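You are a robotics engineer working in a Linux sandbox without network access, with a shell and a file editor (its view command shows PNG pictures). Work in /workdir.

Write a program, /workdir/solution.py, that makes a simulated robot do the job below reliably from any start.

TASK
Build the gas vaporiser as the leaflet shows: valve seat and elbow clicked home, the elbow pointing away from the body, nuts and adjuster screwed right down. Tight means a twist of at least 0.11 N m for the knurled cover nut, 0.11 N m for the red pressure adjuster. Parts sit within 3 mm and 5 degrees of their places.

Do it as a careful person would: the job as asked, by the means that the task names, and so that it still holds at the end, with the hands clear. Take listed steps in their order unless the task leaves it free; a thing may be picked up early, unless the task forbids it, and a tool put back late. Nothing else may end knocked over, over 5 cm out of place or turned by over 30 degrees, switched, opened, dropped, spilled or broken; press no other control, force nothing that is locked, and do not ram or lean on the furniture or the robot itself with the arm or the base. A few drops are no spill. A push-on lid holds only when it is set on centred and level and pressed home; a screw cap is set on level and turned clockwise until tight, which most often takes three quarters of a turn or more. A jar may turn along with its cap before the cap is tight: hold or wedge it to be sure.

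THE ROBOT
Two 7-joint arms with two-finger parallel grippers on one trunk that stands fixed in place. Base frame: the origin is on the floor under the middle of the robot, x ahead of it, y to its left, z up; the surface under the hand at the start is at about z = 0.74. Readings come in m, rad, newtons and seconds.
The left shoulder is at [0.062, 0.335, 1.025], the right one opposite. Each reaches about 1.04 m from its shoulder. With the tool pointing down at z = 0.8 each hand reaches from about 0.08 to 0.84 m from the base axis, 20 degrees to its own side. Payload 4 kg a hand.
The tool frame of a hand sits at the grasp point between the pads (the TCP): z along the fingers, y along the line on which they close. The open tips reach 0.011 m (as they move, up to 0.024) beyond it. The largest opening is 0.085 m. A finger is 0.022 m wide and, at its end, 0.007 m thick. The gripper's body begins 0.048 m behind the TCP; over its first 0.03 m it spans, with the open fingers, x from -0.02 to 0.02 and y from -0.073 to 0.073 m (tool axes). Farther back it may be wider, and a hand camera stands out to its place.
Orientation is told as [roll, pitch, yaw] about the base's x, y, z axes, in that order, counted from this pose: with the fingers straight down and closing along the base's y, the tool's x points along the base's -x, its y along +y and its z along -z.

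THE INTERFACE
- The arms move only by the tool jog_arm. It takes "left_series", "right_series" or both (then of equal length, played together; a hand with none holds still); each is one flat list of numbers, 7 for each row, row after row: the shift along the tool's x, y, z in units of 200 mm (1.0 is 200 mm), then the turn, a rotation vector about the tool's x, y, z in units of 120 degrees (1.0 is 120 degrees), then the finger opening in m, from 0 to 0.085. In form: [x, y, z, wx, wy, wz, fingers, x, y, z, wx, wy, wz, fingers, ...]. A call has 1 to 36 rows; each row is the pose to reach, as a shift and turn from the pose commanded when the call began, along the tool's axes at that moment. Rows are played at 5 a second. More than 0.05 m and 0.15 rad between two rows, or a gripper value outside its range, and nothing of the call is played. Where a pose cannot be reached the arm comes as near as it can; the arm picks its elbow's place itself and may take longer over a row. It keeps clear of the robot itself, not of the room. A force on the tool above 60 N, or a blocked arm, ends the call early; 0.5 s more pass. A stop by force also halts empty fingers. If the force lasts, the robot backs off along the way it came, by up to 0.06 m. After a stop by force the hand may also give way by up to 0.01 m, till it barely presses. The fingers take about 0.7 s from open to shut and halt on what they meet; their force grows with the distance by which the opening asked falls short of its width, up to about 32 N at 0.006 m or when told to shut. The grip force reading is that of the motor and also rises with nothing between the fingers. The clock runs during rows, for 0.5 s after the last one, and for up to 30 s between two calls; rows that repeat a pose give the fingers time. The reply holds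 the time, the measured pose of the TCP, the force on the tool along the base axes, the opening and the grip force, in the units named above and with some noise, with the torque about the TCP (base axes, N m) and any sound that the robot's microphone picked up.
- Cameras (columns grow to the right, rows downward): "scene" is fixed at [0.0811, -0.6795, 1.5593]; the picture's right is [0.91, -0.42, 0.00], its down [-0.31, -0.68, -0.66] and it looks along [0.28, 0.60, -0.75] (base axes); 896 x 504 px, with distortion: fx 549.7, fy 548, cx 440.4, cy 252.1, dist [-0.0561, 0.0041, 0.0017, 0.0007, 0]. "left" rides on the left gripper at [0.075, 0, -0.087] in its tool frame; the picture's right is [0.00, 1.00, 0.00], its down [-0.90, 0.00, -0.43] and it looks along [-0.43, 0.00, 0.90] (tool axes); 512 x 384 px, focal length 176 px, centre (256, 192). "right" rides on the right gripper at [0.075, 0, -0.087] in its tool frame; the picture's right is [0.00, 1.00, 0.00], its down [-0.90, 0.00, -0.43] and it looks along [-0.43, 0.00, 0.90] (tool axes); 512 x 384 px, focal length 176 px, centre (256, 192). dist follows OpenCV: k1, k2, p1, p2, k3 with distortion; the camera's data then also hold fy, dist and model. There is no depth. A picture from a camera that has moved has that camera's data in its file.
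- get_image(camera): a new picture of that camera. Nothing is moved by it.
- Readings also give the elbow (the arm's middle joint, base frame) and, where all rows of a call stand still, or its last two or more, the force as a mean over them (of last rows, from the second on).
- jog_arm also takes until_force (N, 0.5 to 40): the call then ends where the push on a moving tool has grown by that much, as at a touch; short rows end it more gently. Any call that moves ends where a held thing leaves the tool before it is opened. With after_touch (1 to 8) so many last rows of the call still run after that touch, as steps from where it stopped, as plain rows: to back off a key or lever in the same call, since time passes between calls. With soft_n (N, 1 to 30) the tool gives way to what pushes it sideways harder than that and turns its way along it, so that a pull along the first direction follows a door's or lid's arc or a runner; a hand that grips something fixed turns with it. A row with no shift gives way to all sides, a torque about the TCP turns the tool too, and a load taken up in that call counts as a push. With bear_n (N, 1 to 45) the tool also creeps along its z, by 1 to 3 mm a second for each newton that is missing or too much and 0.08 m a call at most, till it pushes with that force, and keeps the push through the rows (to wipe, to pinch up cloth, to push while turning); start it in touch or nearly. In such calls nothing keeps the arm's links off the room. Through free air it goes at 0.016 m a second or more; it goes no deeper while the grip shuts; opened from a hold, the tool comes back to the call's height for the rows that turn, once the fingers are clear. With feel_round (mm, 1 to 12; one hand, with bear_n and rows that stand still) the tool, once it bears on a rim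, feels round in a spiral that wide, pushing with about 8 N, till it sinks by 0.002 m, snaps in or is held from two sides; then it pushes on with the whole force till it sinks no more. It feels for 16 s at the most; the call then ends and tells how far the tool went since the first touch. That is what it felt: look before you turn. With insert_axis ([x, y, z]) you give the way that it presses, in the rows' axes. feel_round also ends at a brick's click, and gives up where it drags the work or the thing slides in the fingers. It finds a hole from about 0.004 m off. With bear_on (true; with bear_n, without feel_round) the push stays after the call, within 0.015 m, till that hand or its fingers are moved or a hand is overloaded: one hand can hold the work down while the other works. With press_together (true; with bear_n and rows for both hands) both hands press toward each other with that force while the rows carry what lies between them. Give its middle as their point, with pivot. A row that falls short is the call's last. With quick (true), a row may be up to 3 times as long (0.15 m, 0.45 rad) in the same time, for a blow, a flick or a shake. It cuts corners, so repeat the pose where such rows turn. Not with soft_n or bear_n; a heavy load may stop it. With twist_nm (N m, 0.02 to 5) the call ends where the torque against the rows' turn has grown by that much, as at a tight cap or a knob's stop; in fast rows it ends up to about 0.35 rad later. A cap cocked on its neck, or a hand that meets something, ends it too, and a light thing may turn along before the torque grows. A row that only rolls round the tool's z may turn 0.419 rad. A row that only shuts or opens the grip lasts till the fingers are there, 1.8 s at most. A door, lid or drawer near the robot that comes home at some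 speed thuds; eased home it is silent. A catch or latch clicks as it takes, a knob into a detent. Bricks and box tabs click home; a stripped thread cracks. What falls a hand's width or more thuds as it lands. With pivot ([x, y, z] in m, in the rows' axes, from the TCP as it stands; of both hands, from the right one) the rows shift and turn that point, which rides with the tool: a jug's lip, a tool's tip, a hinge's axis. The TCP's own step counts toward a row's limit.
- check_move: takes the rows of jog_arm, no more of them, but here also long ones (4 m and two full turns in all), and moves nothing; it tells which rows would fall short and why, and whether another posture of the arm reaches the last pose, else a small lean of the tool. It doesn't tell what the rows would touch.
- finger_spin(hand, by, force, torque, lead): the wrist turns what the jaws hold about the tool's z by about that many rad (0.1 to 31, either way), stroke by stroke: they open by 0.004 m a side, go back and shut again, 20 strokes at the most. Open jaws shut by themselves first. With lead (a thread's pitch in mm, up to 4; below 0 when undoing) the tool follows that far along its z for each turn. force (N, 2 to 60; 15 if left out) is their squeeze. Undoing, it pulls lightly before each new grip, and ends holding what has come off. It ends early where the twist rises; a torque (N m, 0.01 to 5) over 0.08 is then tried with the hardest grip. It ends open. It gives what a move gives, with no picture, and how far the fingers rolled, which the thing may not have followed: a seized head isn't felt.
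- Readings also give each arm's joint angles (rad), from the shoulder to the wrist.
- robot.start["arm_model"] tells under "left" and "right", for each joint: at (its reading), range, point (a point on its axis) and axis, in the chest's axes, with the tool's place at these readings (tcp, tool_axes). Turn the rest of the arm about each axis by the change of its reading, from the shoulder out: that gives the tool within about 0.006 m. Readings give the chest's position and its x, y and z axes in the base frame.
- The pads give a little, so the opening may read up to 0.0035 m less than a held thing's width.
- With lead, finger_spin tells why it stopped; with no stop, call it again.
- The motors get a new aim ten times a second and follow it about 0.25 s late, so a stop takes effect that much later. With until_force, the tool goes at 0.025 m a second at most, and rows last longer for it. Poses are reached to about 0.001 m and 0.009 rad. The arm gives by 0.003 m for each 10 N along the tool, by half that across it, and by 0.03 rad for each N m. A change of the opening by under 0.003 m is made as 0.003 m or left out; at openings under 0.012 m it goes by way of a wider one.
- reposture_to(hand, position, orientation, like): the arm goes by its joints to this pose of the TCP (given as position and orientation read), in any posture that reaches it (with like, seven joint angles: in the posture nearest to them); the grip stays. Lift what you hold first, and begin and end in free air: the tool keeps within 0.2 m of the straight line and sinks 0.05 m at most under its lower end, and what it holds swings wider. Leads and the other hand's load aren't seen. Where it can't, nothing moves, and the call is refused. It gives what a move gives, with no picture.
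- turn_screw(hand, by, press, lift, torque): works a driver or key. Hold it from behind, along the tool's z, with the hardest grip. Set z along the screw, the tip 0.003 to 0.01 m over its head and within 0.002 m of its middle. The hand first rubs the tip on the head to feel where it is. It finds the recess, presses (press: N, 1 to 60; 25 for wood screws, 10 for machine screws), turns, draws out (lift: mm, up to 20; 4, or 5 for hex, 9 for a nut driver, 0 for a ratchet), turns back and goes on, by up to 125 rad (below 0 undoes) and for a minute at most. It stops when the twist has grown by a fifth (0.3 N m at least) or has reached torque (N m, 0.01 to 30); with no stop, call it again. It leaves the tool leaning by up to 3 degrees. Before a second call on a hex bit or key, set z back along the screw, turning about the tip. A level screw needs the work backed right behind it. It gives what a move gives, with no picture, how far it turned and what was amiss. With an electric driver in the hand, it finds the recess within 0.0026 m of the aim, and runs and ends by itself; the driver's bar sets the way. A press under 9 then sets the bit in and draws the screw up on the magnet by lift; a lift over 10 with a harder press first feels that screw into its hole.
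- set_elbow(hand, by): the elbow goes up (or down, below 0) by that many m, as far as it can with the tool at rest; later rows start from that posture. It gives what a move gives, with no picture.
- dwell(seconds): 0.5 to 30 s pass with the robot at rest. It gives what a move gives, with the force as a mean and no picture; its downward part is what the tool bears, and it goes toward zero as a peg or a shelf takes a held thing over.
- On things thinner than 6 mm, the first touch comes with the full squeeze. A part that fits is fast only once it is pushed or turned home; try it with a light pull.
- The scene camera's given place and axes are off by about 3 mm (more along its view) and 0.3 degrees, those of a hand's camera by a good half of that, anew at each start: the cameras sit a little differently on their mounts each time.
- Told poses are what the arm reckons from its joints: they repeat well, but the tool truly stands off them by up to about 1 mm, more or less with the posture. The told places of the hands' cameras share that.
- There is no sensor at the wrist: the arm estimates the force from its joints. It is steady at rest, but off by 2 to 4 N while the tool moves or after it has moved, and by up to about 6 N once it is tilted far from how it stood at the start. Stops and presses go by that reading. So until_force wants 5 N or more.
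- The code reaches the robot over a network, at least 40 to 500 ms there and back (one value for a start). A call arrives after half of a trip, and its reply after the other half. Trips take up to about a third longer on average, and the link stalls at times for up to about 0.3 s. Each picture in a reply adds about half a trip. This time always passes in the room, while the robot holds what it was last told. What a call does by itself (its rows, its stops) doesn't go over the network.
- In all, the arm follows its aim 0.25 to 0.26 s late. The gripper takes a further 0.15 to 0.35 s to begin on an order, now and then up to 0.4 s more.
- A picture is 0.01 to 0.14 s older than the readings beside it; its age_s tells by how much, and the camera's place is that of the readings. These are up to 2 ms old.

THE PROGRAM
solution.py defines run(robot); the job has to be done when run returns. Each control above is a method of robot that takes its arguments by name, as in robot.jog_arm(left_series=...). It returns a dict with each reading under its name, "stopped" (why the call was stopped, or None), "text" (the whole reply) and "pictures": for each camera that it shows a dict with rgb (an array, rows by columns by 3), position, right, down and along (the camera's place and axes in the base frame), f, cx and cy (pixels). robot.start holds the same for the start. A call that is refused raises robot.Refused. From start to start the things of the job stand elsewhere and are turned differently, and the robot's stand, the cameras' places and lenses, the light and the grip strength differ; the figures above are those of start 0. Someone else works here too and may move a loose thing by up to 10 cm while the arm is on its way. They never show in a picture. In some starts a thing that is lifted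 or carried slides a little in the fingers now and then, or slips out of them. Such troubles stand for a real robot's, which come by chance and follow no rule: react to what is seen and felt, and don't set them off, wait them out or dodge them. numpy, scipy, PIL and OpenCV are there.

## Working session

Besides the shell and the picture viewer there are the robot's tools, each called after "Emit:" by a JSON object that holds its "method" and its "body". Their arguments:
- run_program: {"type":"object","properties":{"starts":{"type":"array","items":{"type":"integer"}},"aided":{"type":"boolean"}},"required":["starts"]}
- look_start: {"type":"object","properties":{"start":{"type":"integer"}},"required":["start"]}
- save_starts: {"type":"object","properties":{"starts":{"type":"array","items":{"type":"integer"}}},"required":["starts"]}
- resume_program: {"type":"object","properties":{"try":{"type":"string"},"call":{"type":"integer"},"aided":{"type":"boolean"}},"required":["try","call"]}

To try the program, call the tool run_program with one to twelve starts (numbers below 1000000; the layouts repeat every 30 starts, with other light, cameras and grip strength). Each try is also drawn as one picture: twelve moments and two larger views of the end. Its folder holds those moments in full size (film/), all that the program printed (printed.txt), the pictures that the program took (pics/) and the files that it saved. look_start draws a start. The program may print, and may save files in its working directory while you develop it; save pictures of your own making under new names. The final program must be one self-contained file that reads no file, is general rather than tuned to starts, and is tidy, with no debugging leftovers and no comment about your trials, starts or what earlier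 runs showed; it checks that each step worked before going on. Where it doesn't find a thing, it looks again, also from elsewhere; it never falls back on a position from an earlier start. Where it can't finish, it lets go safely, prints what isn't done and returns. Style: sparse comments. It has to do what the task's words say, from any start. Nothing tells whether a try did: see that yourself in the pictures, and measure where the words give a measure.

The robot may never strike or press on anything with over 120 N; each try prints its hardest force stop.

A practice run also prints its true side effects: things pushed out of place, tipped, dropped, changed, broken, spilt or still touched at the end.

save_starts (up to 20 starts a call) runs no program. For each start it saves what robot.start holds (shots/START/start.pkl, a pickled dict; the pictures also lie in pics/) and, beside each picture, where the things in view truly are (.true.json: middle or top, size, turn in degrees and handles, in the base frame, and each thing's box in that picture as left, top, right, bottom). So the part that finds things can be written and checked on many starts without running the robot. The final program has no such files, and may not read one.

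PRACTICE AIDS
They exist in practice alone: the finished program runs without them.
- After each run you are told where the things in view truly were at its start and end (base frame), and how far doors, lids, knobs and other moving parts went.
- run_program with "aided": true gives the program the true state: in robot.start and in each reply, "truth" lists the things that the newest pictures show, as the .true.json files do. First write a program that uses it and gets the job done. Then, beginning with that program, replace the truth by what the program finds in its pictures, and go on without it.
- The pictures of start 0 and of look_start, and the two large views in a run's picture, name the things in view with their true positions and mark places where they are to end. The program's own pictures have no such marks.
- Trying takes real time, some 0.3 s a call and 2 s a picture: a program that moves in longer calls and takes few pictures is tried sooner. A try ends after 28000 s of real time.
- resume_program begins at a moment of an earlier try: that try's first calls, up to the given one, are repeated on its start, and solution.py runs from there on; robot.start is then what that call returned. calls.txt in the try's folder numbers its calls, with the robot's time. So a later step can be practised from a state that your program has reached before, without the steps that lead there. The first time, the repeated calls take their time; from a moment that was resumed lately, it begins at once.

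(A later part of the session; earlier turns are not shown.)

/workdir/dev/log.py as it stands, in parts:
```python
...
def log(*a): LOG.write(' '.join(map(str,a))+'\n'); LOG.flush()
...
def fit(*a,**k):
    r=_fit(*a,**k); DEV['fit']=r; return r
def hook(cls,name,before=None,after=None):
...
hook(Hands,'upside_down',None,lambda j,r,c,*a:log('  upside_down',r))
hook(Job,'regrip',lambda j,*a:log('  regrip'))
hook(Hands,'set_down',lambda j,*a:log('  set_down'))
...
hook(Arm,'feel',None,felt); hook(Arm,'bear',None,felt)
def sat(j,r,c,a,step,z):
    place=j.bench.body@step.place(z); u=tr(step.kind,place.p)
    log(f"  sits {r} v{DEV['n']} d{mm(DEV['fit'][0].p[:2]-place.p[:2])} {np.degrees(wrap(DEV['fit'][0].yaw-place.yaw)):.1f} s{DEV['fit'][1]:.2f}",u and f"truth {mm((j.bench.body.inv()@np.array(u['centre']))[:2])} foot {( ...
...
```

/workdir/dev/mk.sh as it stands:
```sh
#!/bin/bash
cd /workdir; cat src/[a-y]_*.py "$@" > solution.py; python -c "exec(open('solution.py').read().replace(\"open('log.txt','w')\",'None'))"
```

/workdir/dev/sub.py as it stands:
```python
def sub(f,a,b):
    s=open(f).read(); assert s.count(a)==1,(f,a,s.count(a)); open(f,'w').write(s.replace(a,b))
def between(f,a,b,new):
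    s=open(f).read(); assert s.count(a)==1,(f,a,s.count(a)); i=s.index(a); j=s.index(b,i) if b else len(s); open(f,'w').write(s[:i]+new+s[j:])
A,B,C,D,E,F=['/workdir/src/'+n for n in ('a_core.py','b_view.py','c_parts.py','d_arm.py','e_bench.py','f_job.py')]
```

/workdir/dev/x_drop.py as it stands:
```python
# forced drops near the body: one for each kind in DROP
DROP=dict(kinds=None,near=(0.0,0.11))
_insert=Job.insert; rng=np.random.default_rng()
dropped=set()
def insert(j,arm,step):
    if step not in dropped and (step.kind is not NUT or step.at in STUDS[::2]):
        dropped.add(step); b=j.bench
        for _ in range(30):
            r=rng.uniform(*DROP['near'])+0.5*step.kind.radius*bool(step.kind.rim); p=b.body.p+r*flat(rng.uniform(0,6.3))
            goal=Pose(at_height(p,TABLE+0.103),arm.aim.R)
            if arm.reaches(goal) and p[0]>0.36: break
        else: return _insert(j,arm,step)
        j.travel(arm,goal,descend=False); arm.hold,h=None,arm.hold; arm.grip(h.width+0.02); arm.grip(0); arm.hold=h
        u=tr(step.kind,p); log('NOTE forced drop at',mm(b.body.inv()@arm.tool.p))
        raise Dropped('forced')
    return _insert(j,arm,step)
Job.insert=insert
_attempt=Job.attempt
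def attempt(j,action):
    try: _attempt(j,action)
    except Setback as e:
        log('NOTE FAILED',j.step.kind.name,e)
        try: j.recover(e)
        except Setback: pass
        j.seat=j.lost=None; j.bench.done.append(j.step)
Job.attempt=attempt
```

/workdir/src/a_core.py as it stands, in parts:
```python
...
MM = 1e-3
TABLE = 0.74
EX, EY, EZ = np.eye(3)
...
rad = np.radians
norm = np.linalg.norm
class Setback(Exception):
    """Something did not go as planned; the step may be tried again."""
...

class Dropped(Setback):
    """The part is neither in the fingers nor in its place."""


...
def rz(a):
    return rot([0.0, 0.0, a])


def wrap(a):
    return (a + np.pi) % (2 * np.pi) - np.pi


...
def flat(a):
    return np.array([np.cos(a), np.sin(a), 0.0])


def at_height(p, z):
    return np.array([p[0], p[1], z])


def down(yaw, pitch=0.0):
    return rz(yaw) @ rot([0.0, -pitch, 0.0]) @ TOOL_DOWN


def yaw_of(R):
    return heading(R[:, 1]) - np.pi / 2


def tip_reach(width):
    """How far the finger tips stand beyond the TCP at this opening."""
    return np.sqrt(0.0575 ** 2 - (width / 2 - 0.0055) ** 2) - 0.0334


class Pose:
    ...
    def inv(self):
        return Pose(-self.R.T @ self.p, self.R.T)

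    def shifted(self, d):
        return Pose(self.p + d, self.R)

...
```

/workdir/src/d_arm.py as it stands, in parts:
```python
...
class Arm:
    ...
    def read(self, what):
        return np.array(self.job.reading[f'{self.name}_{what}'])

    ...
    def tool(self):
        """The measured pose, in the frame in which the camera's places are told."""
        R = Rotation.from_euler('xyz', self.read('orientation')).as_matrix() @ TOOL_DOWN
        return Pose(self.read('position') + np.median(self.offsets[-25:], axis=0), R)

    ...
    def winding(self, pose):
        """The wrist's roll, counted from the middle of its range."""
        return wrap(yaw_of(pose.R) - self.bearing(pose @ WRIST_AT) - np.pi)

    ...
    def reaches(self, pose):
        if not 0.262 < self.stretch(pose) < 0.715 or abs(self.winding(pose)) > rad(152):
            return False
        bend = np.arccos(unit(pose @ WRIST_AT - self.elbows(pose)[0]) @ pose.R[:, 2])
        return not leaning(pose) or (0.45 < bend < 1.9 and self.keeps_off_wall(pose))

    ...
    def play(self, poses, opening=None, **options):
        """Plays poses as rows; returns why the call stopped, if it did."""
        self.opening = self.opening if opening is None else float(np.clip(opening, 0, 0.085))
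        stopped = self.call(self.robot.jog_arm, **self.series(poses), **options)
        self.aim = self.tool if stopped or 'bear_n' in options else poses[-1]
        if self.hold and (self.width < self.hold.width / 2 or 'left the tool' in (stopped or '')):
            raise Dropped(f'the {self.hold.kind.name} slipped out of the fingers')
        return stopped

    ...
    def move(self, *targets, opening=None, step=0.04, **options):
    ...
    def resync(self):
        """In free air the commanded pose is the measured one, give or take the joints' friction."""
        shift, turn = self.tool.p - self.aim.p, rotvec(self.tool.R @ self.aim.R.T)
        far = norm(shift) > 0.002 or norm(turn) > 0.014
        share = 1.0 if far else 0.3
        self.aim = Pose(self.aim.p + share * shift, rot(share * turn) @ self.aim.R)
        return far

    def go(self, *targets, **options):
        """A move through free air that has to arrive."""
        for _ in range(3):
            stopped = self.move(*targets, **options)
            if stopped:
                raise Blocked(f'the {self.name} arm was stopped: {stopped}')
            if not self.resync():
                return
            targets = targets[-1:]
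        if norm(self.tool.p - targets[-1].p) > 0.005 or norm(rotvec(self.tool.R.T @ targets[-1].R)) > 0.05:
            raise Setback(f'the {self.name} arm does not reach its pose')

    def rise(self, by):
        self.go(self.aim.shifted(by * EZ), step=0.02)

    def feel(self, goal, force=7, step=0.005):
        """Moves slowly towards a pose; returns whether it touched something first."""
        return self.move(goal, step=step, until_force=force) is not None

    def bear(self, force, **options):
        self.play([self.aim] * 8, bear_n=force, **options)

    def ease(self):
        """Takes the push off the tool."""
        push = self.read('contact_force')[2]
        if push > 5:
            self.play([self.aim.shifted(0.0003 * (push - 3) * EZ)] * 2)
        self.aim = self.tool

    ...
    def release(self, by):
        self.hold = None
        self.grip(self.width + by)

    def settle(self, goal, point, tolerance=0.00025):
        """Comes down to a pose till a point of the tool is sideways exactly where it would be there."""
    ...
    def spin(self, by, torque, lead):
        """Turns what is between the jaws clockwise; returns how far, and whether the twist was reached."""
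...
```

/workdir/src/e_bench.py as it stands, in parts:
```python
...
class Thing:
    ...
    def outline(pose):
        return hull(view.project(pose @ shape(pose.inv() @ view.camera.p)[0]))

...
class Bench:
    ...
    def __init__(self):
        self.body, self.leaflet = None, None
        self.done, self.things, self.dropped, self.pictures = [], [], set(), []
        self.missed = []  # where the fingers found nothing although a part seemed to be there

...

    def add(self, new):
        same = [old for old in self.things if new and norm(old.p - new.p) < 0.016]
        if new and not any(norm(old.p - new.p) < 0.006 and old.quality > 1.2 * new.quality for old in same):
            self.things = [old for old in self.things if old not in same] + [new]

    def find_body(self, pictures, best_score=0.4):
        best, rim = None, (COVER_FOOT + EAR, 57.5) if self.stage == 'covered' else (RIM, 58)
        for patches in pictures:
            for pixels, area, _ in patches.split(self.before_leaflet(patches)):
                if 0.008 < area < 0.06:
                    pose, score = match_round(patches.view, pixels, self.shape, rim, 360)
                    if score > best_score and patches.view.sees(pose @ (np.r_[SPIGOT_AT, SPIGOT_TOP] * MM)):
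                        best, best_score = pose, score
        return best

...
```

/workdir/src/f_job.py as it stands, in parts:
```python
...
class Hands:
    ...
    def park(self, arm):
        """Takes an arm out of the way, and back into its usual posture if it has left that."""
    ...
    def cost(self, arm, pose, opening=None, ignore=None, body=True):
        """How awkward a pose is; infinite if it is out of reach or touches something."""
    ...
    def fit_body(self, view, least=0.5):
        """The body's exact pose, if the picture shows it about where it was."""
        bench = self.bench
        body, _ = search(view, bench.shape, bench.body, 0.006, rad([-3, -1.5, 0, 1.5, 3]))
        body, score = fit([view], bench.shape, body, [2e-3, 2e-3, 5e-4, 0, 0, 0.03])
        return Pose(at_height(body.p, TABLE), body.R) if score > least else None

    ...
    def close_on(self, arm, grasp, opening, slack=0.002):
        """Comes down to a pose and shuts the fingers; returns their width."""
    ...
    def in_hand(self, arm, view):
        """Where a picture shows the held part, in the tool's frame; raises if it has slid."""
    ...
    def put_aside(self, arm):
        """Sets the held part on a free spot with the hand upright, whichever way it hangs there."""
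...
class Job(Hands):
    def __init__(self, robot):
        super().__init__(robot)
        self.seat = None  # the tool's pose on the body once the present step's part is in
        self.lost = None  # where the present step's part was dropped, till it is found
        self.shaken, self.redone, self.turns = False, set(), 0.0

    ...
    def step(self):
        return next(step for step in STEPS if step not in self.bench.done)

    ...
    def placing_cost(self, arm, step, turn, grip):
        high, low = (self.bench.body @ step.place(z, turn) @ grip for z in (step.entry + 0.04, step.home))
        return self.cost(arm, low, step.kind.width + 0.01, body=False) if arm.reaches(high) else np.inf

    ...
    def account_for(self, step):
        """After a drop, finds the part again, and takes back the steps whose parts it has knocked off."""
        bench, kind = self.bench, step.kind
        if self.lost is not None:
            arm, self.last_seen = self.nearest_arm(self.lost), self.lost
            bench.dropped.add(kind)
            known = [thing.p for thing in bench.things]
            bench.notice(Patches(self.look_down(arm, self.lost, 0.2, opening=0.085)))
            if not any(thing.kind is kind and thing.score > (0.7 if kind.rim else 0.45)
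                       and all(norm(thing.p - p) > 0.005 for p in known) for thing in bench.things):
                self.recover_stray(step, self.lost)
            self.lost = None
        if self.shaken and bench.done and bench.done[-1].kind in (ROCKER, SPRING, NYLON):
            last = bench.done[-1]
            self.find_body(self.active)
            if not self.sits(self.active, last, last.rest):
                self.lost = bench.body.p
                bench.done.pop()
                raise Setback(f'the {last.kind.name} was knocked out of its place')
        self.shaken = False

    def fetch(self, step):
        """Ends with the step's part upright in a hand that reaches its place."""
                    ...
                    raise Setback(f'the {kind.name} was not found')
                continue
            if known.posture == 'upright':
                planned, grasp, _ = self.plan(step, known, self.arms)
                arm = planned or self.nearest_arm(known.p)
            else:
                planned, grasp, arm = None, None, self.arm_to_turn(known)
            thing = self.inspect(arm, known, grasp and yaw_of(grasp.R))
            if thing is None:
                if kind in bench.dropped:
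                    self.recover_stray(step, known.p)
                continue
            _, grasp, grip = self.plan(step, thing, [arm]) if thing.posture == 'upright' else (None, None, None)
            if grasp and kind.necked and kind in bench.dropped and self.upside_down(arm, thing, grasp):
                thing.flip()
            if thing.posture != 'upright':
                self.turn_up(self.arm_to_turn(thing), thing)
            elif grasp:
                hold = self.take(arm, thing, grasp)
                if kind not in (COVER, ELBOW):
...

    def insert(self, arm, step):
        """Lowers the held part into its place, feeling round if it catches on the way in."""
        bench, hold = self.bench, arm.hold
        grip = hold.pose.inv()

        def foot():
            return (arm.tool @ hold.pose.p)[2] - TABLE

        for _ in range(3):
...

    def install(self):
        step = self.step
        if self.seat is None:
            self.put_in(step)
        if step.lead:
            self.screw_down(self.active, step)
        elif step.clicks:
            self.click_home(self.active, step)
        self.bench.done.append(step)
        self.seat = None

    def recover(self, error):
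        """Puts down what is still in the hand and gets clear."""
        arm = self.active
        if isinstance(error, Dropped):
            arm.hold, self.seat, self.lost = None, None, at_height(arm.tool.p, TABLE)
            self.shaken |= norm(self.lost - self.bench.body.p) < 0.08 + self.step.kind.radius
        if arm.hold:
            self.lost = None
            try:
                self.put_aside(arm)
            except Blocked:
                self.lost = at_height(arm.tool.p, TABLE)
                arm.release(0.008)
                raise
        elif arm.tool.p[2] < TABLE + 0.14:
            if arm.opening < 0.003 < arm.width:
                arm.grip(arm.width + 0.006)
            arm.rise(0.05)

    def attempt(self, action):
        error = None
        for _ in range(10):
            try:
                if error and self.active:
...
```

```bash
cd /workdir; cat > /tmp/e.py <<'EOF'
exec(open('/workdir/dev/sub.py').read())
sub(A,'''class Dropped(Setback):
    """The part is neither in the fingers nor in its place."""
''','''class Stalled(Setback):
    """The arm does not get to a pose from the posture it is in."""


class Dropped(Setback):
    """The part is neither in the fingers nor in its place."""

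    def __init__(self, text, where):
        super().__init__(text)
        self.where = at_height(where, TABLE)
''')
sub(D,"slipped out of the fingers')","slipped out of the fingers', self.tool.p)")
sub(D,"raise Setback(f'the {self.name} arm does not reach its pose')","raise Stalled(f'the {self.name} arm does not reach its pose')")
between(E,"    def add(self, new):","    def find_body",'''    def add(self, new):
        if new is None or not (0.2 < new.p[0] < 0.85 and abs(new.p[1]) < 0.65):
            return
        doubtful = new.score < 0.42 and any(norm(new.p - p) < 0.03 for p in self.missed)
        same = [old for old in self.things if norm(old.p - new.p) < 0.016]
        if not doubtful and not any(norm(old.p - new.p) < 0.006 and old.quality > 1.2 * new.quality for old in same):
            self.things = [old for old in self.things if old not in same] + [new]

''')
sub(E,"# where the fingers found nothing although a part seemed to be there","# where a part seemed to be, but a closer look or the fingers found none")
sub(F,'''            if thing is None:
                if kind in bench.dropped:
''','''            if thing is None:
                bench.missed.append(known.p)
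                if kind in bench.dropped:
''')
sub(F,"        return self.cost(arm, low, step.kind.width + 0.01, body=False) if arm.reaches(high) else np.inf",
"""        reaches = arm.reaches(high) and arm.reaches(low)
        return min(20, self.cost(arm, low, step.kind.width + 0.01, body=False)) if reaches else np.inf""")
between(F,"    def insert(self, arm, step):","    def install(self):",'''    def line_up(self, arm, step):
        """Brings the held part over its place; returns the tool's pose with the part about to enter."""
        bench, grip = self.bench, arm.hold.pose.inv()
        for _ in range(3):
            turn = min(step.turns, key=lambda turn: self.placing_cost(arm, step, turn, grip))
            self.in_hand(arm, self.find_body(arm, yaw_of((bench.body @ step.place(0, turn) @ grip).R)))
            if self.placing_cost(arm, step, turn, grip) == np.inf:
                raise Setback(f'the place of the {step.kind.name} is out of reach')
            goal = bench.body @ step.place(step.entry + 0.0025, turn) @ grip
            self.travel(arm, goal, descend=False)
            view = arm.look()
            self.in_hand(arm, view)
            body, score = fit([view], bench.shape, bench.body, [1e-3, 1e-3, 0, 0, 0, 0.005])
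            if len(view.outline(bench.shape, body)[0]) < 20 or (score > 0.25 and norm(body.p - bench.body.p) < 0.0025):
                return goal
        raise Setback('the body does not stay in its place')

    def lower(self, arm, step, goal, feel_round):
        """Lowers the held part from a pose till it bears; returns how far it stays above its place."""
        def height():
            return (arm.tool @ arm.hold.pose.p)[2] - TABLE - step.rest

        arm.settle(goal, arm.hold.pose.p)
        arm.feel(arm.aim.shifted(-(height() + 0.005) * EZ), step=0.001)
        for options in ({}, {'feel_round': 2})[:1 + feel_round]:
            if height() > 0.0015:
                arm.bear(9, **options)
        above = height()
        arm.ease()
        return above

    def insert(self, arm, step):
        """Puts the held part into its place. If it catches, feels round, and then tries rings of spots."""
        for radius, spots in ((0, 0), (0.0009, 6), (0.0017, 10)):
            goal = self.line_up(arm, step)
            over = arm.aim
            shifts = [np.zeros(3)] + [radius * flat(2 * np.pi * i / spots) for i in range(spots)]
            for shift in () if arm.feel(goal.shifted(0.004 * EZ)) else shifts:
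                above = self.lower(arm, step, goal.shifted(shift), not spots)
                if abs(above) < 0.0022:
                    return
                arm.go(Pose(at_height(arm.aim.p, goal.p[2] + 0.004), arm.aim.R), step=0.01)
                if not 0 < above < step.entry - step.rest + 0.002:
                    break
            arm.go(Pose(at_height(arm.aim.p, over.p[2]), arm.aim.R), step=0.01)
        raise Setback(f'the {step.kind.name} does not go in')

    def sits(self, arm, step):
        """Whether a picture from where the hand is, or else one from above, shows the part in its place."""
        bench, done = self.bench, self.bench.done
        bench.done = done if step in done else done + [step]
        try:
            for look in (arm.look, lambda: self.find_body(arm)):
                view = look()
                bench.body = self.fit_body(view) or bench.body
                place = bench.body @ step.place(step.rest)
                pose, score = fit([view], step.kind.shape, place, [1e-3, 1e-3, 0, 0, 0, 0.03 * bool(step.kind.period)])
                if score > 0.25 and norm(pose.p - place.p) < 0.0025 and abs(wrap(pose.yaw - place.yaw)) < rad(4):
                    return True
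            return False
        finally:
            bench.done = done

    def regrip(self, arm, step):
        """Shuts the fingers on the inserted part again."""
        self.find_body(arm, yaw_of((self.bench.body @ self.seat).R))
        width = self.close_on(arm, self.bench.body @ self.seat, step.kind.width + 0.006)
        if abs(width - step.kind.width) > 0.003:
            raise Dropped(f'the {step.kind.name} is not in its place', arm.tool.p)

    def holds_fast(self, arm, step):
        """Tries the inserted part with a light pull, and keeps the fingers shut on it."""
        self.regrip(arm, step)
        start = arm.aim
        fast = arm.feel(start.shifted(0.005 * EZ), 6, 0.001)
        arm.move(start)
        return fast

    def take_out(self, arm, step, why):
        arm.hold, self.seat = self.hold, None
        arm.rise(step.entry - step.rest + 0.005)
        raise Setback(f'the {step.kind.name} {why}')

    def fell_in(self, arm, step):
        """Whether a part that slipped out over its place has come to rest there; if so, takes it again."""
        miss = (self.bench.body @ step.place(step.rest)).p - arm.tool @ self.hold.pose.p
        seat, arm.hold = self.bench.body.inv() @ arm.tool.shifted(miss), None
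        if norm(miss[:2]) > 0.006:
            return False
        arm.rise(0.04)
        try:
            if not self.sits(arm, step):
                return False
        except Setback:
            return False
        self.seat = seat
        self.regrip(arm, step)
        return True

    def put_in(self, step):
        """Brings a part to its place. A threaded one stays between the jaws; any other is let go and checked."""
        self.account_for(step)
        arm = self.fetch(step)
        self.clicks, self.turns, self.hold = 0, 0.0, arm.hold
        try:
            self.insert(arm, step)
            self.seat = self.bench.body.inv() @ arm.tool
        except Dropped:
            if not self.fell_in(arm, step):
                raise
        if step.lead:
            return
        arm.release(0.008 if step.kind.rim else 0.005)
        arm.rise(0.04)
        if not self.sits(arm, step) and step not in self.redone:
            self.redone.add(step)
            self.regrip(arm, step)
            if not self.clicks:
                self.take_out(arm, step, 'does not sit right')
            arm.release(0.005)
            arm.rise(0.04)

    def click_home(self, arm, step):
        """Presses on the part with shut fingers. If no click is heard, a light pull tells whether it holds."""
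        top = self.bench.body @ step.place(step.rest + step.kind.height + tip_reach(0))
        press = min((top @ Pose((0, 0, 0), down(side)) for side in (0, np.pi)),
                    key=lambda pose: self.cost(arm, pose, 0, body=False) + abs(arm.winding(pose) - arm.winding(arm.aim)))
        self.travel(arm, press, 0, descend=False)
        arm.grip(0)
        if arm.feel(press.shifted(-0.004 * EZ), 6, 0.002) and abs(arm.tool.p[2] - press.p[2]) < 0.004:
            for force in (32, 40, 45):
                arm.bear(force)
                if self.clicks:
                    break
            arm.ease()
        arm.rise(0.04)
        if not self.clicks:
            if not self.holds_fast(arm, step):
                self.take_out(arm, step, 'did not click')
            arm.release(0.005)
            arm.rise(0.04)

    def screw_down(self, arm, step):
        """Runs the thread down, tightens it while pressing the body to the table, then tries the twist."""
        if arm.opening > 0 or arm.width < step.kind.width / 2:
            self.regrip(arm, step)
        travel = (step.rest - step.home) / MM / step.lead
        limit = max(self.turns, travel) + 4
        while self.turns < limit:
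            rolled, seated = arm.spin(4 * np.pi, 0.08, step.lead)
            self.turns += max(0.25, rolled / (2 * np.pi))
            self.seat.p[2] = arm.tool.p[2] - TABLE
            if seated and self.turns < travel - 2.5:
                break
            if seated:
                arm.grip(0)
                arm.bear(8)
                arm.play([arm.aim @ Pose((0, 0, 0), rz(rad(a))) for a in (0, 3, 6, 9, 12, 12)], bear_n=8)
                arm.ease()
                arm.grip(step.kind.width + 0.008)
                if arm.spin(0.2, 0.13, step.lead)[1]:
                    return arm.rise(0.04)
        if not self.holds_fast(arm, step):
            self.take_out(arm, step, 'does not take the thread')
        raise Setback(f'the {step.kind.name} does not come down tight')

''')
sub(F,"if not self.sits(self.active, last, last.rest):","if not self.sits(self.active, last):")
between(F,"    def recover(self, error):","    def attempt",'''    def recover(self, error):
        """Gets clear and puts down what is still in the hand."""
        arm = self.active
        if isinstance(error, Dropped):
            arm.hold, self.seat, self.lost = None, None, error.where
            self.shaken |= norm(self.lost - self.bench.body.p) < 0.08 + self.step.kind.radius
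        if not arm.hold and arm.tool.p[2] < TABLE + 0.14:
            if arm.opening < 0.003 < arm.width:
                arm.grip(arm.width + 0.006)
            arm.move(arm.aim.shifted(0.05 * EZ), step=0.02)
            arm.resync()
        if isinstance(error, Stalled):
            self.park(arm)
        if arm.hold:
            self.lost = None
            try:
                self.put_aside(arm)
            except Blocked:
                self.lost = at_height(arm.tool.p, TABLE)
                arm.release(0.008)
                raise

''')
sub(F,"        self.seat = None  # the tool's","        self.hold = None  # how the present step's part was taken\n        self.seat = None  # the tool's")
EOF
python /tmp/e.py
python - <<'EOF'
exec(open('/workdir/dev/sub.py').read())
L='/workdir/dev/log.py'
sub(L,"def sat(j,r,c,a,step,z):\n    place=j.bench.body@step.place(z);","def sat(j,r,c,a,step):\n    place=j.bench.body@step.place(step.rest);")
sub(L,"hook(Job,'regrip',","hook(Job,'fell_in',None,lambda j,r,c,*a:log('  NOTE fell_in',r))\nhook(Job,'regrip',")
sub('/workdir/dev/x_drop.py',"raise Dropped('forced')","raise Dropped('forced',arm.tool.p)")
EOF
bash dev/mk.sh dev/log.py
```

```text
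(no output)
```

Emit:
{"method": "run_program", "body": {"starts": [4,6,10,11,12,13,14,15,16,17,18,19], "aided": true}}

```text
start 4: the program ran to its end; ended at 1544 s after 403 calls; force stops 0; side effects: none; picture: runs/020_start4/film.png
truly, at the start (base frame, m): vaporiser body middle [0.519, 0.017, 0.768], turned -80.0 degrees; bronze filter thimble middle [0.333, 0.321, 0.751], turned 50.0 degrees; valve rocker middle [0.326, 0.218, 0.745], turned -39.0 degrees; orange bossed diaphragm middle [0.616, 0.333, 0.749], turned -86.0 degrees; blue main spring middle [0.336, -0.066, 0.755], turned 20.0 degrees; nylon spring seat middle [0.417, 0.251, 0.747], turned -12.0 degrees; black tower cover middle [0.52, -0.238, 0.764], turned -91.0 degrees; brass valve seat middle [0.536, 0.168, 0.748], turned -143.0 degrees; knurled cover nut middle [0.399, -0.065, 0.746], turned 55.0 degrees; knurled cover nut middle [0.332, -0.218, 0.746], turned 88.0 degrees; knurled cover nut middle [0.371, -0.142, 0.746], turned 106.0 degrees; knurled cover nut middle [0.419, -0.253, 0.746], turned -82.0 degrees; red pressure adjuster middle [0.64, -0.128, 0.751], turned 144.0 degrees; green outlet elbow middle [0.62, -0.307, 0.751], turned -66.0 degrees
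truly, at the end (base frame, m): vaporiser body middle [0.518, 0.016, 0.768], turned -83.0 degrees; orange bossed diaphragm middle [0.506, 0.019, 0.787], turned -93.0 degrees; blue main spring middle [0.506, 0.019, 0.797], turned 42.0 degrees; nylon spring seat middle [0.506, 0.019, 0.813], turned -36.0 degrees; black tower cover middle [0.507, 0.019, 0.806], turned -83.0 degrees; knurled cover nut middle [0.558, -0.021, 0.796], turned 29.0 degrees; knurled cover nut middle [0.466, -0.032, 0.797], turned 105.0 degrees; knurled cover nut middle [0.455, 0.059, 0.796], turned 102.0 degrees; knurled cover nut middle [0.547, 0.07, 0.796], turned -78.0 degrees; red pressure adjuster middle [0.507, 0.019, 0.832], turned 170.0 degrees; green outlet elbow middle [0.518, -0.074, 0.78], turned -83.0 degrees

start 6: the program ran to its end; ended at 1767 s after 476 calls; force stops 0; side effects: none; picture: runs/020_start6/film.png
truly, at the start (base frame, m): vaporiser body middle [0.557, 0.157, 0.768], turned -84.0 degrees; bronze filter thimble middle [0.47, 0.549, 0.751], turned -140.0 degrees; valve rocker middle [0.495, 0.312, 0.745], turned -152.0 degrees; orange bossed diaphragm middle [0.355, 0.079, 0.749], turned 45.0 degrees; blue main spring middle [0.526, 0.385, 0.755], turned -80.0 degrees; nylon spring seat middle [0.354, 0.337, 0.747], turned 77.0 degrees; black tower cover middle [0.676, -0.169, 0.764], turned -82.0 degrees; brass valve seat middle [0.562, 0.305, 0.748], turned 54.0 degrees; knurled cover nut middle [0.572, -0.021, 0.746], turned -138.0 degrees; knurled cover nut middle [0.568, -0.094, 0.746], turned 16.0 degrees; knurled cover nut middle [0.477, -0.132, 0.746], turned -156.0 degrees; knurled cover nut middle [0.54, -0.212, 0.746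], turned -48.0 degrees; red pressure adjuster middle [0.502, 0.048, 0.751], turned 97.0 degrees; green outlet elbow middle [0.599, -0.304, 0.751], turned 144.0 degrees; vaporiser leaflet middle [0.791, 0.153, 0.873], turned -97.0 degrees
truly, at the end (base frame, m): vaporiser body middle [0.558, 0.159, 0.768], turned -84.0 degrees; nylon spring seat middle [0.545, 0.162, 0.813], turned 53.0 degrees; black tower cover middle [0.546, 0.162, 0.806], turned 6.0 degrees; knurled cover nut middle [0.596, 0.12, 0.796], turned -137.0 degrees; knurled cover nut middle [0.495, 0.203, 0.796], turned 43.0 degrees; knurled cover nut middle [0.587, 0.212, 0.796], turned -139.0 degrees; knurled cover nut middle [0.505, 0.111, 0.797], turned -48.0 degrees; red pressure adjuster middle [0.546, 0.162, 0.832], turned 150.0 degrees; green outlet elbow middle [0.555, 0.069, 0.78], turned -84.0 degrees

start 10: the program ran to its end; ended at 1653 s after 431 calls; force stops 0; side effects: none; picture: runs/020_start10/film.png
truly, at the start (base frame, m): vaporiser body middle [0.567, 0.096, 0.768], turned -90.0 degrees; bronze filter thimble middle [0.709, 0.494, 0.751], turned 107.0 degrees; valve rocker middle [0.685, 0.156, 0.745], turned -101.0 degrees; orange bossed diaphragm middle [0.451, 0.274, 0.749], turned 148.0 degrees; blue main spring middle [0.588, 0.367, 0.755], turned 141.0 degrees; nylon spring seat middle [0.347, 0.268, 0.747], turned -11.0 degrees; black tower cover middle [0.723, -0.227, 0.764], turned 68.0 degrees; brass valve seat middle [0.672, 0.096, 0.748], turned -107.0 degrees; knurled cover nut middle [0.601, -0.031, 0.746], turned -163.0 degrees; knurled cover nut middle [0.379, 0.03, 0.746], turned 90.0 degrees; knurled cover nut middle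 [0.5, -0.167, 0.746], turned 6.0 degrees; knurled cover nut middle [0.372, -0.165, 0.746], turned -99.0 degrees; red pressure adjuster middle [0.681, 0.033, 0.751], turned -173.0 degrees; green outlet elbow middle [0.563, -0.282, 0.751], turned -71.0 degrees; vaporiser leaflet middle [0.834, 0.132, 0.873], turned -86.0 degrees
truly, at the end (base frame, m): vaporiser body middle [0.565, 0.096, 0.768], turned -94.0 degrees; nylon spring seat middle [0.554, 0.1, 0.813], turned -15.0 degrees; black tower cover middle [0.554, 0.1, 0.806], turned 86.0 degrees; knurled cover nut middle [0.597, 0.051, 0.796], turned -178.0 degrees; knurled cover nut middle [0.511, 0.149, 0.796], turned 97.0 degrees; knurled cover nut middle [0.603, 0.143, 0.796], turned 18.0 degrees; knurled cover nut middle [0.505, 0.057, 0.796], turned -90.0 degrees; red pressure adjuster middle [0.554, 0.1, 0.832], turned -158.0 degrees

start 11: the program ran to its end; ended at 1939 s after 738 calls; force stops 0; side effects: none; picture: runs/020_start11/film.png
truly, at the start (base frame, m): vaporiser body middle [0.562, -0.03, 0.768], turned -59.0 degrees; bronze filter thimble middle [0.75, 0.204, 0.751], turned -177.0 degrees; valve rocker middle [0.462, 0.207, 0.745], turned -176.0 degrees; orange bossed diaphragm middle [0.754, 0.32, 0.749], turned 103.0 degrees; blue main spring middle [0.737, 0.01, 0.755], turned -166.0 degrees; nylon spring seat middle [0.628, 0.178, 0.747], turned -21.0 degrees; black tower cover middle [0.692, -0.354, 0.764], turned -127.0 degrees; brass valve seat middle [0.71, 0.125, 0.748], turned -151.0 degrees; knurled cover nut middle [0.423, -0.119, 0.746], turned 142.0 degrees; knurled cover nut middle [0.402, -0.171, 0.746], turned 107.0 degrees;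 knurled cover nut middle [0.457, -0.254, 0.746], turned -110.0 degrees; knurled cover nut middle [0.395, -0.261, 0.746], turned -64.0 degrees; red pressure adjuster middle [0.657, -0.209, 0.751], turned 106.0 degrees; green outlet elbow middle [0.451, -0.385, 0.751], turned -7.0 degrees
truly, at the end (base frame, m): vaporiser body middle [0.563, -0.025, 0.768], turned -57.0 degrees; nylon spring seat middle [0.55, -0.028, 0.813], turned -49.0 degrees; black tower cover middle [0.551, -0.028, 0.806], turned -147.0 degrees; knurled cover nut middle [0.615, -0.042, 0.796], turned 129.0 degrees; knurled cover nut middle [0.487, -0.014, 0.798], turned 138.0 degrees; knurled cover nut middle [0.457, -0.254, 0.746], turned -110.0 degrees; knurled cover nut middle [0.395, -0.261, 0.746], turned -64.0 degrees; red pressure adjuster middle [0.657, -0.209, 0.751], turned 106.0 degrees; green outlet elbow middle [0.451, -0.385, 0.751], turned -7.0 degrees

start 12: the program ran to its end; ended at 1630 s after 418 calls; force stops 0; side effects: none; picture: runs/020_start12/film.png
truly, at the start (base frame, m): vaporiser body middle [0.485, -0.053, 0.768], turned -85.0 degrees; bronze filter thimble middle [0.593, 0.018, 0.751], turned -56.0 degrees; valve rocker middle [0.309, 0.047, 0.745], turned -112.0 degrees; orange bossed diaphragm middle [0.569, 0.204, 0.749], turned 70.0 degrees; blue main spring middle [0.364, 0.085, 0.755], turned -175.0 degrees; nylon spring seat middle [0.401, 0.213, 0.747], turned 70.0 degrees; black tower cover middle [0.55, -0.256, 0.764], turned 133.0 degrees; brass valve seat middle [0.515, 0.075, 0.748], turned 47.0 degrees; knurled cover nut middle [0.36, -0.185, 0.746], turned 54.0 degrees; knurled cover nut middle [0.418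, -0.192, 0.746], turned -8.0 degrees; knurled cover nut middle [0.394, -0.401, 0.746], turned -26.0 degrees; knurled cover nut middle [0.444, -0.386, 0.746], turned -9.0 degrees; red pressure adjuster middle [0.655, -0.106, 0.751], turned -53.0 degrees; green outlet elbow middle [0.428, -0.28, 0.751], turned 78.0 degrees; vaporiser leaflet middle [0.796, -0.05, 0.873], turned -90.0 degrees
truly, at the end (base frame, m): vaporiser body middle [0.484, -0.054, 0.768], turned -90.0 degrees; orange bossed diaphragm middle [0.473, -0.05, 0.787], turned 40.0 degrees; blue main spring middle [0.473, -0.05, 0.797], turned -175.0 degrees; nylon spring seat middle [0.473, -0.05, 0.813], turned 44.0 degrees; black tower cover middle [0.473, -0.05, 0.806], turned -180.0 degrees; knurled cover nut middle [0.427, -0.004, 0.796], turned 54.0 degrees; knurled cover nut middle [0.519, -0.096, 0.796], turned -22.0 degrees; red pressure adjuster middle [0.473, -0.05, 0.832], turned -35.0 degrees

start 13: the program ran to its end; ended at 1514 s after 432 calls; force stops 0; side effects: none; picture: runs/020_start13/film.png
truly, at the start (base frame, m): vaporiser body middle [0.493, 0.05, 0.768], turned -89.0 degrees; bronze filter thimble middle [0.457, 0.209, 0.751], turned 139.0 degrees; valve rocker middle [0.333, 0.434, 0.745], turned -17.0 degrees; orange bossed diaphragm middle [0.653, 0.404, 0.749], turned -88.0 degrees; blue main spring middle [0.568, 0.232, 0.755], turned 32.0 degrees; nylon spring seat middle [0.308, 0.179, 0.747], turned 140.0 degrees; black tower cover middle [0.593, -0.196, 0.764], turned 93.0 degrees; brass valve seat middle [0.606, 0.166, 0.748], turned 39.0 degrees; knurled cover nut middle [0.334, 0.032, 0.746], turned 21.0 degrees;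 knurled cover nut middle [0.359, -0.113, 0.746], turned -67.0 degrees; knurled cover nut middle [0.456, -0.083, 0.746], turned 125.0 degrees; knurled cover nut middle [0.483, -0.203, 0.746], turned -131.0 degrees; red pressure adjuster middle [0.637, 0.102, 0.751], turned -59.0 degrees; green outlet elbow middle [0.591, -0.316, 0.751], turned 125.0 degrees; vaporiser leaflet middle [0.792, 0.026, 0.873], turned -95.0 degrees
truly, at the end (base frame, m): vaporiser body middle [0.493, 0.049, 0.768], turned -91.0 degrees; nylon spring seat middle [0.482, 0.053, 0.813], turned 139.0 degrees; black tower cover middle [0.481, 0.053, 0.806], turned 89.0 degrees; knurled cover nut middle [0.436, 0.1, 0.796], turned 7.0 degrees; knurled cover nut middle [0.528, 0.098, 0.796], turned -81.0 degrees; knurled cover nut middle [0.527, 0.006, 0.796], turned 111.0 degrees; knurled cover nut middle [0.435, 0.008, 0.797], turned -141.0 degrees; red pressure adjuster middle [0.481, 0.053, 0.832], turned -55.0 degrees; green outlet elbow middle [0.48, -0.04, 0.78], turned -91.0 degrees

start 14: the program ran to its end; ended at 1645 s after 442 calls; force stops 0; side effects: none; picture: runs/020_start14/film.png
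truly, at the start (base frame, m): vaporiser body middle [0.455, 0.05, 0.768], turned -96.0 degrees; bronze filter thimble middle [0.705, 0.185, 0.751], turned -25.0 degrees; valve rocker middle [0.282, 0.172, 0.745], turned -105.0 degrees; orange bossed diaphragm middle [0.478, 0.258, 0.749], turned 169.0 degrees; blue main spring middle [0.345, 0.077, 0.755], turned -86.0 degrees; nylon spring seat middle [0.319, 0.335, 0.747], turned 135.0 degrees; black tower cover middle [0.488, -0.265, 0.764], turned -92.0 degrees; brass valve seat middle [0.567, 0.074, 0.748], turned 99.0 degrees; knurled cover nut middle [0.284, -0.007, 0.746], turned -163.0 degrees; knurled cover nut middle [0.327, -0.207, 0.746], turned 137.0 degrees; knurled cover nut middle [0.293, -0.326, 0.746], turned -105.0 degrees; knurled cover nut middle [0.37, -0.371, 0.746], turned 59.0 degrees; red pressure adjuster middle [0.552, -0.092, 0.751], turned 79.0 degrees; green outlet elbow middle [0.478, -0.418, 0.751], turned -11.0 degrees; vaporiser leaflet middle [0.754, -0.068, 0.873], turned -96.0 degrees
truly, at the end (base frame, m): vaporiser body middle [0.453, 0.051, 0.768], turned -101.0 degrees; nylon spring seat middle [0.443, 0.056, 0.813], turned 95.0 degrees; black tower cover middle [0.443, 0.057, 0.806], turned -101.0 degrees; knurled cover nut middle [0.479, 0.003, 0.796], turned 159.0 degrees; knurled cover nut middle [0.406, 0.11, 0.796], turned 165.0 degrees; knurled cover nut middle [0.389, 0.02, 0.796], turned -83.0 degrees; knurled cover nut middle [0.496, 0.093, 0.796], turned 84.0 degrees; red pressure adjuster middle [0.443, 0.057, 0.832], turned 88.0 degrees; green outlet elbow middle [0.425, -0.035, 0.78], turned -101.0 degrees

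start 15: the program ran to its end; ended at 1139 s after 587 calls; force stops 0; side effects: none; picture: runs/020_start15/film.png
truly, at the start (base frame, m): vaporiser body middle [0.517, -0.119, 0.768], turned -86.0 degrees; bronze filter thimble middle [0.649, 0.284, 0.751], turned -119.0 degrees; valve rocker middle [0.658, 0.117, 0.745], turned -154.0 degrees; orange bossed diaphragm middle [0.517, 0.272, 0.749], turned 49.0 degrees; blue main spring middle [0.522, 0.021, 0.755], turned 150.0 degrees; nylon spring seat middle [0.426, 0.017, 0.747], turned 92.0 degrees; black tower cover middle [0.631, -0.315, 0.764], turned -73.0 degrees; brass valve seat middle [0.664, -0.031, 0.748], turned 29.0 degrees; knurled cover nut middle [0.526, -0.28, 0.746], turned 113.0 degrees; knurled cover nut middle [0.398, -0.237, 0.746], turned -169.0 degrees; knurled cover nut middle [0.545, -0.416, 0.746], turned -155.0 degrees; knurled cover nut middle [0.428, -0.375, 0.746], turned 64.0 degrees; red pressure adjuster middle [0.679, -0.146, 0.751], turned -67.0 degrees; green outlet elbow middle [0.673, -0.499, 0.751], turned 168.0 degrees
truly, at the end (base frame, m): vaporiser body middle [0.519, -0.12, 0.768], turned -89.0 degrees; orange bossed diaphragm middle [0.508, -0.117, 0.787], turned 35.0 degrees; blue main spring middle [0.508, -0.116, 0.797], turned 136.0 degrees; nylon spring seat middle [0.509, -0.116, 0.813], turned 93.0 degrees; black tower cover middle [0.508, -0.116, 0.806], turned -89.0 degrees; knurled cover nut middle [0.526, -0.28, 0.746], turned 113.0 degrees; knurled cover nut middle [0.554, -0.162, 0.797], turned -36.0 degrees; knurled cover nut middle [0.545, -0.416, 0.746], turned -155.0 degrees; knurled cover nut middle [0.428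, -0.375, 0.746], turned 64.0 degrees; red pressure adjuster middle [0.679, -0.146, 0.751], turned -67.0 degrees; green outlet elbow middle [0.673, -0.499, 0.751], turned 168.0 degrees

start 16: the program ran to its end; ended at 1526 s after 401 calls; force stops 0; side effects: none; picture: runs/020_start16/film.png
truly, at the start (base frame, m): vaporiser body middle [0.457, 0.062, 0.768], turned -94.0 degrees; bronze filter thimble middle [0.398, 0.216, 0.751], turned -160.0 degrees; valve rocker middle [0.46, 0.356, 0.745], turned 177.0 degrees; orange bossed diaphragm middle [0.562, 0.344, 0.749], turned 94.0 degrees; blue main spring middle [0.357, 0.365, 0.755], turned 18.0 degrees; nylon spring seat middle [0.262, 0.218, 0.747], turned 54.0 degrees; black tower cover middle [0.49, -0.203, 0.764], turned 76.0 degrees; brass valve seat middle [0.57, 0.158, 0.748], turned 120.0 degrees; knurled cover nut middle [0.34, 0.005, 0.746], turned 118.0 degrees; knurled cover nut middle [0.428, -0.068, 0.746], turned 120.0 degrees; knurled cover nut middle [0.289, -0.122, 0.746], turned -117.0 degrees; knurled cover nut middle [0.34, -0.222, 0.746], turned 127.0 degrees; red pressure adjuster middle [0.529, -0.057, 0.751], turned 73.0 degrees; green outlet elbow middle [0.454, -0.378, 0.751], turned -127.0 degrees; vaporiser leaflet middle [0.721, 0.047, 0.873], turned -93.0 degrees
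truly, at the end (base frame, m): vaporiser body middle [0.458, 0.063, 0.768], turned -98.0 degrees; nylon spring seat middle [0.446, 0.069, 0.813], turned 16.0 degrees; black tower cover middle [0.447, 0.069, 0.806], turned 82.0 degrees; knurled cover nut middle [0.486, 0.017, 0.796], turned 87.0 degrees; knurled cover nut middle [0.407, 0.12, 0.796], turned 118.0 degrees; knurled cover nut middle [0.499, 0.108, 0.796], turned -99.0 degrees; knurled cover nut middle [0.395, 0.029, 0.796], turned 133.0 degrees; red pressure adjuster middle [0.447, 0.069, 0.832], turned 85.0 degrees; green outlet elbow middle [0.434, -0.024, 0.78], turned -98.0 degrees

start 17: the program ran to its end; ended at 1591 s after 455 calls; force stops 0; side effects: none; picture: runs/020_start17/film.png
truly, at the start (base frame, m): vaporiser body middle [0.486, 0.024, 0.768], turned 7.0 degrees; bronze filter thimble middle [0.481, -0.115, 0.751], turned -85.0 degrees; valve rocker middle [0.293, 0.069, 0.745], turned 51.0 degrees; orange bossed diaphragm middle [0.588, 0.332, 0.749], turned -76.0 degrees; blue main spring middle [0.67, 0.239, 0.755], turned 176.0 degrees; nylon spring seat middle [0.365, 0.331, 0.747], turned 72.0 degrees; black tower cover middle [0.571, -0.287, 0.764], turned 97.0 degrees; brass valve seat middle [0.44, 0.185, 0.748], turned -178.0 degrees; knurled cover nut middle [0.356, -0.026, 0.746], turned -14.0 degrees; knurled cover nut middle [0.468, -0.216, 0.746], turned -179.0 degrees; knurled cover nut middle [0.404, -0.258, 0.746], turned 119.0 degrees; knurled cover nut middle [0.374, -0.183, 0.746], turned 21.0 degrees; red pressure adjuster middle [0.537, -0.129, 0.751], turned 95.0 degrees; green outlet elbow middle [0.469, -0.398, 0.751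], turned -81.0 degrees; vaporiser leaflet middle [0.782, -0.019, 0.873], turned -89.0 degrees
truly, at the end (base frame, m): vaporiser body middle [0.486, 0.023, 0.768], turned 6.0 degrees; orange bossed diaphragm middle [0.483, 0.012, 0.787], turned -115.0 degrees; blue main spring middle [0.483, 0.012, 0.797], turned 167.0 degrees; nylon spring seat middle [0.483, 0.011, 0.813], turned 33.0 degrees; black tower cover middle [0.483, 0.012, 0.806], turned 96.0 degrees; knurled cover nut middle [0.524, 0.062, 0.796], turned -34.0 degrees; knurled cover nut middle [0.432, 0.052, 0.796], turned -162.0 degrees; knurled cover nut middle [0.442, -0.039, 0.797], turned 31.0 degrees; red pressure adjuster middle [0.483, 0.012, 0.832], turned 120.0 degrees

start 18: the program ran to its end; ended at 1575 s after 453 calls; force stops 0; side effects: none; picture: runs/020_start18/film.png
truly, at the start (base frame, m): vaporiser body middle [0.517, 0.096, 0.768], turned -90.0 degrees; bronze filter thimble middle [0.332, 0.175, 0.751], turned -16.0 degrees; valve rocker middle [0.39, 0.214, 0.745], turned -153.0 degrees; orange bossed diaphragm middle [0.516, 0.309, 0.749], turned 61.0 degrees; blue main spring middle [0.382, 0.115, 0.755], turned -2.0 degrees; nylon spring seat middle [0.455, 0.44, 0.747], turned -142.0 degrees; black tower cover middle [0.61, -0.149, 0.764], turned 94.0 degrees; brass valve seat middle [0.62, 0.245, 0.748], turned -113.0 degrees; knurled cover nut middle [0.385, 0.044, 0.746], turned 170.0 degrees; knurled cover nut middle [0.312, -0.079, 0.746], turned 98.0 degrees; knurled cover nut middle [0.436, -0.137, 0.746], turned 84.0 degrees; knurled cover nut middle [0.371, -0.26, 0.746], turned -39.0 degrees; red pressure adjuster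 middle [0.632, 0.147, 0.751], turned 86.0 degrees; green outlet elbow middle [0.604, -0.324, 0.751], turned -2.0 degrees; vaporiser leaflet middle [0.81, 0.131, 0.873], turned -93.0 degrees
truly, at the end (base frame, m): vaporiser body middle [0.513, 0.093, 0.768], turned -94.0 degrees; nylon spring seat middle [0.502, 0.098, 0.813], turned 168.0 degrees; black tower cover middle [0.502, 0.098, 0.806], turned 86.0 degrees; knurled cover nut middle [0.545, 0.048, 0.796], turned 138.0 degrees; knurled cover nut middle [0.551, 0.14, 0.796], turned 121.0 degrees; knurled cover nut middle [0.459, 0.147, 0.796], turned 95.0 degrees; knurled cover nut middle [0.453, 0.055, 0.796], turned -30.0 degrees; red pressure adjuster middle [0.502, 0.098, 0.832], turned 70.0 degrees; green outlet elbow middle [0.496, 0.004, 0.78], turned -94.0 degrees

start 19: the program ran to its end; ended at 1623 s after 385 calls; force stops 0; side effects: none; picture: runs/020_start19/film.png
truly, at the start (base frame, m): vaporiser body middle [0.529, 0.054, 0.768], turned 86.0 degrees; bronze filter thimble middle [0.614, 0.25, 0.751], turned -108.0 degrees; valve rocker middle [0.757, 0.383, 0.745], turned -154.0 degrees; orange bossed diaphragm middle [0.48, 0.243, 0.749], turned -166.0 degrees; blue main spring middle [0.572, 0.424, 0.755], turned -141.0 degrees; nylon spring seat middle [0.522, 0.353, 0.747], turned 37.0 degrees; black tower cover middle [0.616, -0.169, 0.764], turned -177.0 degrees; brass valve seat middle [0.596, 0.323, 0.748], turned -147.0 degrees; knurled cover nut middle [0.395, -0.077, 0.746], turned 156.0 degrees; knurled cover nut middle [0.474, -0.124, 0.746], turned 35.0 degrees; knurled cover nut middle [0.445, -0.229, 0.746], turned 155.0 degrees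; knurled cover nut middle [0.334, -0.207, 0.746], turned 137.0 degrees; red pressure adjuster middle [0.658, -0.048, 0.751], turned -103.0 degrees; green outlet elbow middle [0.621, -0.34, 0.751], turned -36.0 degrees
truly, at the end (base frame, m): vaporiser body middle [0.529, 0.051, 0.768], turned 85.0 degrees; nylon spring seat middle [0.54, 0.047, 0.813], turned 3.0 degrees; black tower cover middle [0.54, 0.046, 0.806], turned 175.0 degrees; knurled cover nut middle [0.582, -0.003, 0.796], turned 133.0 degrees; knurled cover nut middle [0.498, 0.096, 0.796], turned 31.0 degrees; knurled cover nut middle [0.49, 0.005, 0.796], turned 163.0 degrees; knurled cover nut middle [0.59, 0.088, 0.796], turned 165.0 degrees; red pressure adjuster middle [0.54, 0.046, 0.832], turned -88.0 degrees; green outlet elbow middle [0.548, 0.14, 0.78], turned 85.0 degrees
```

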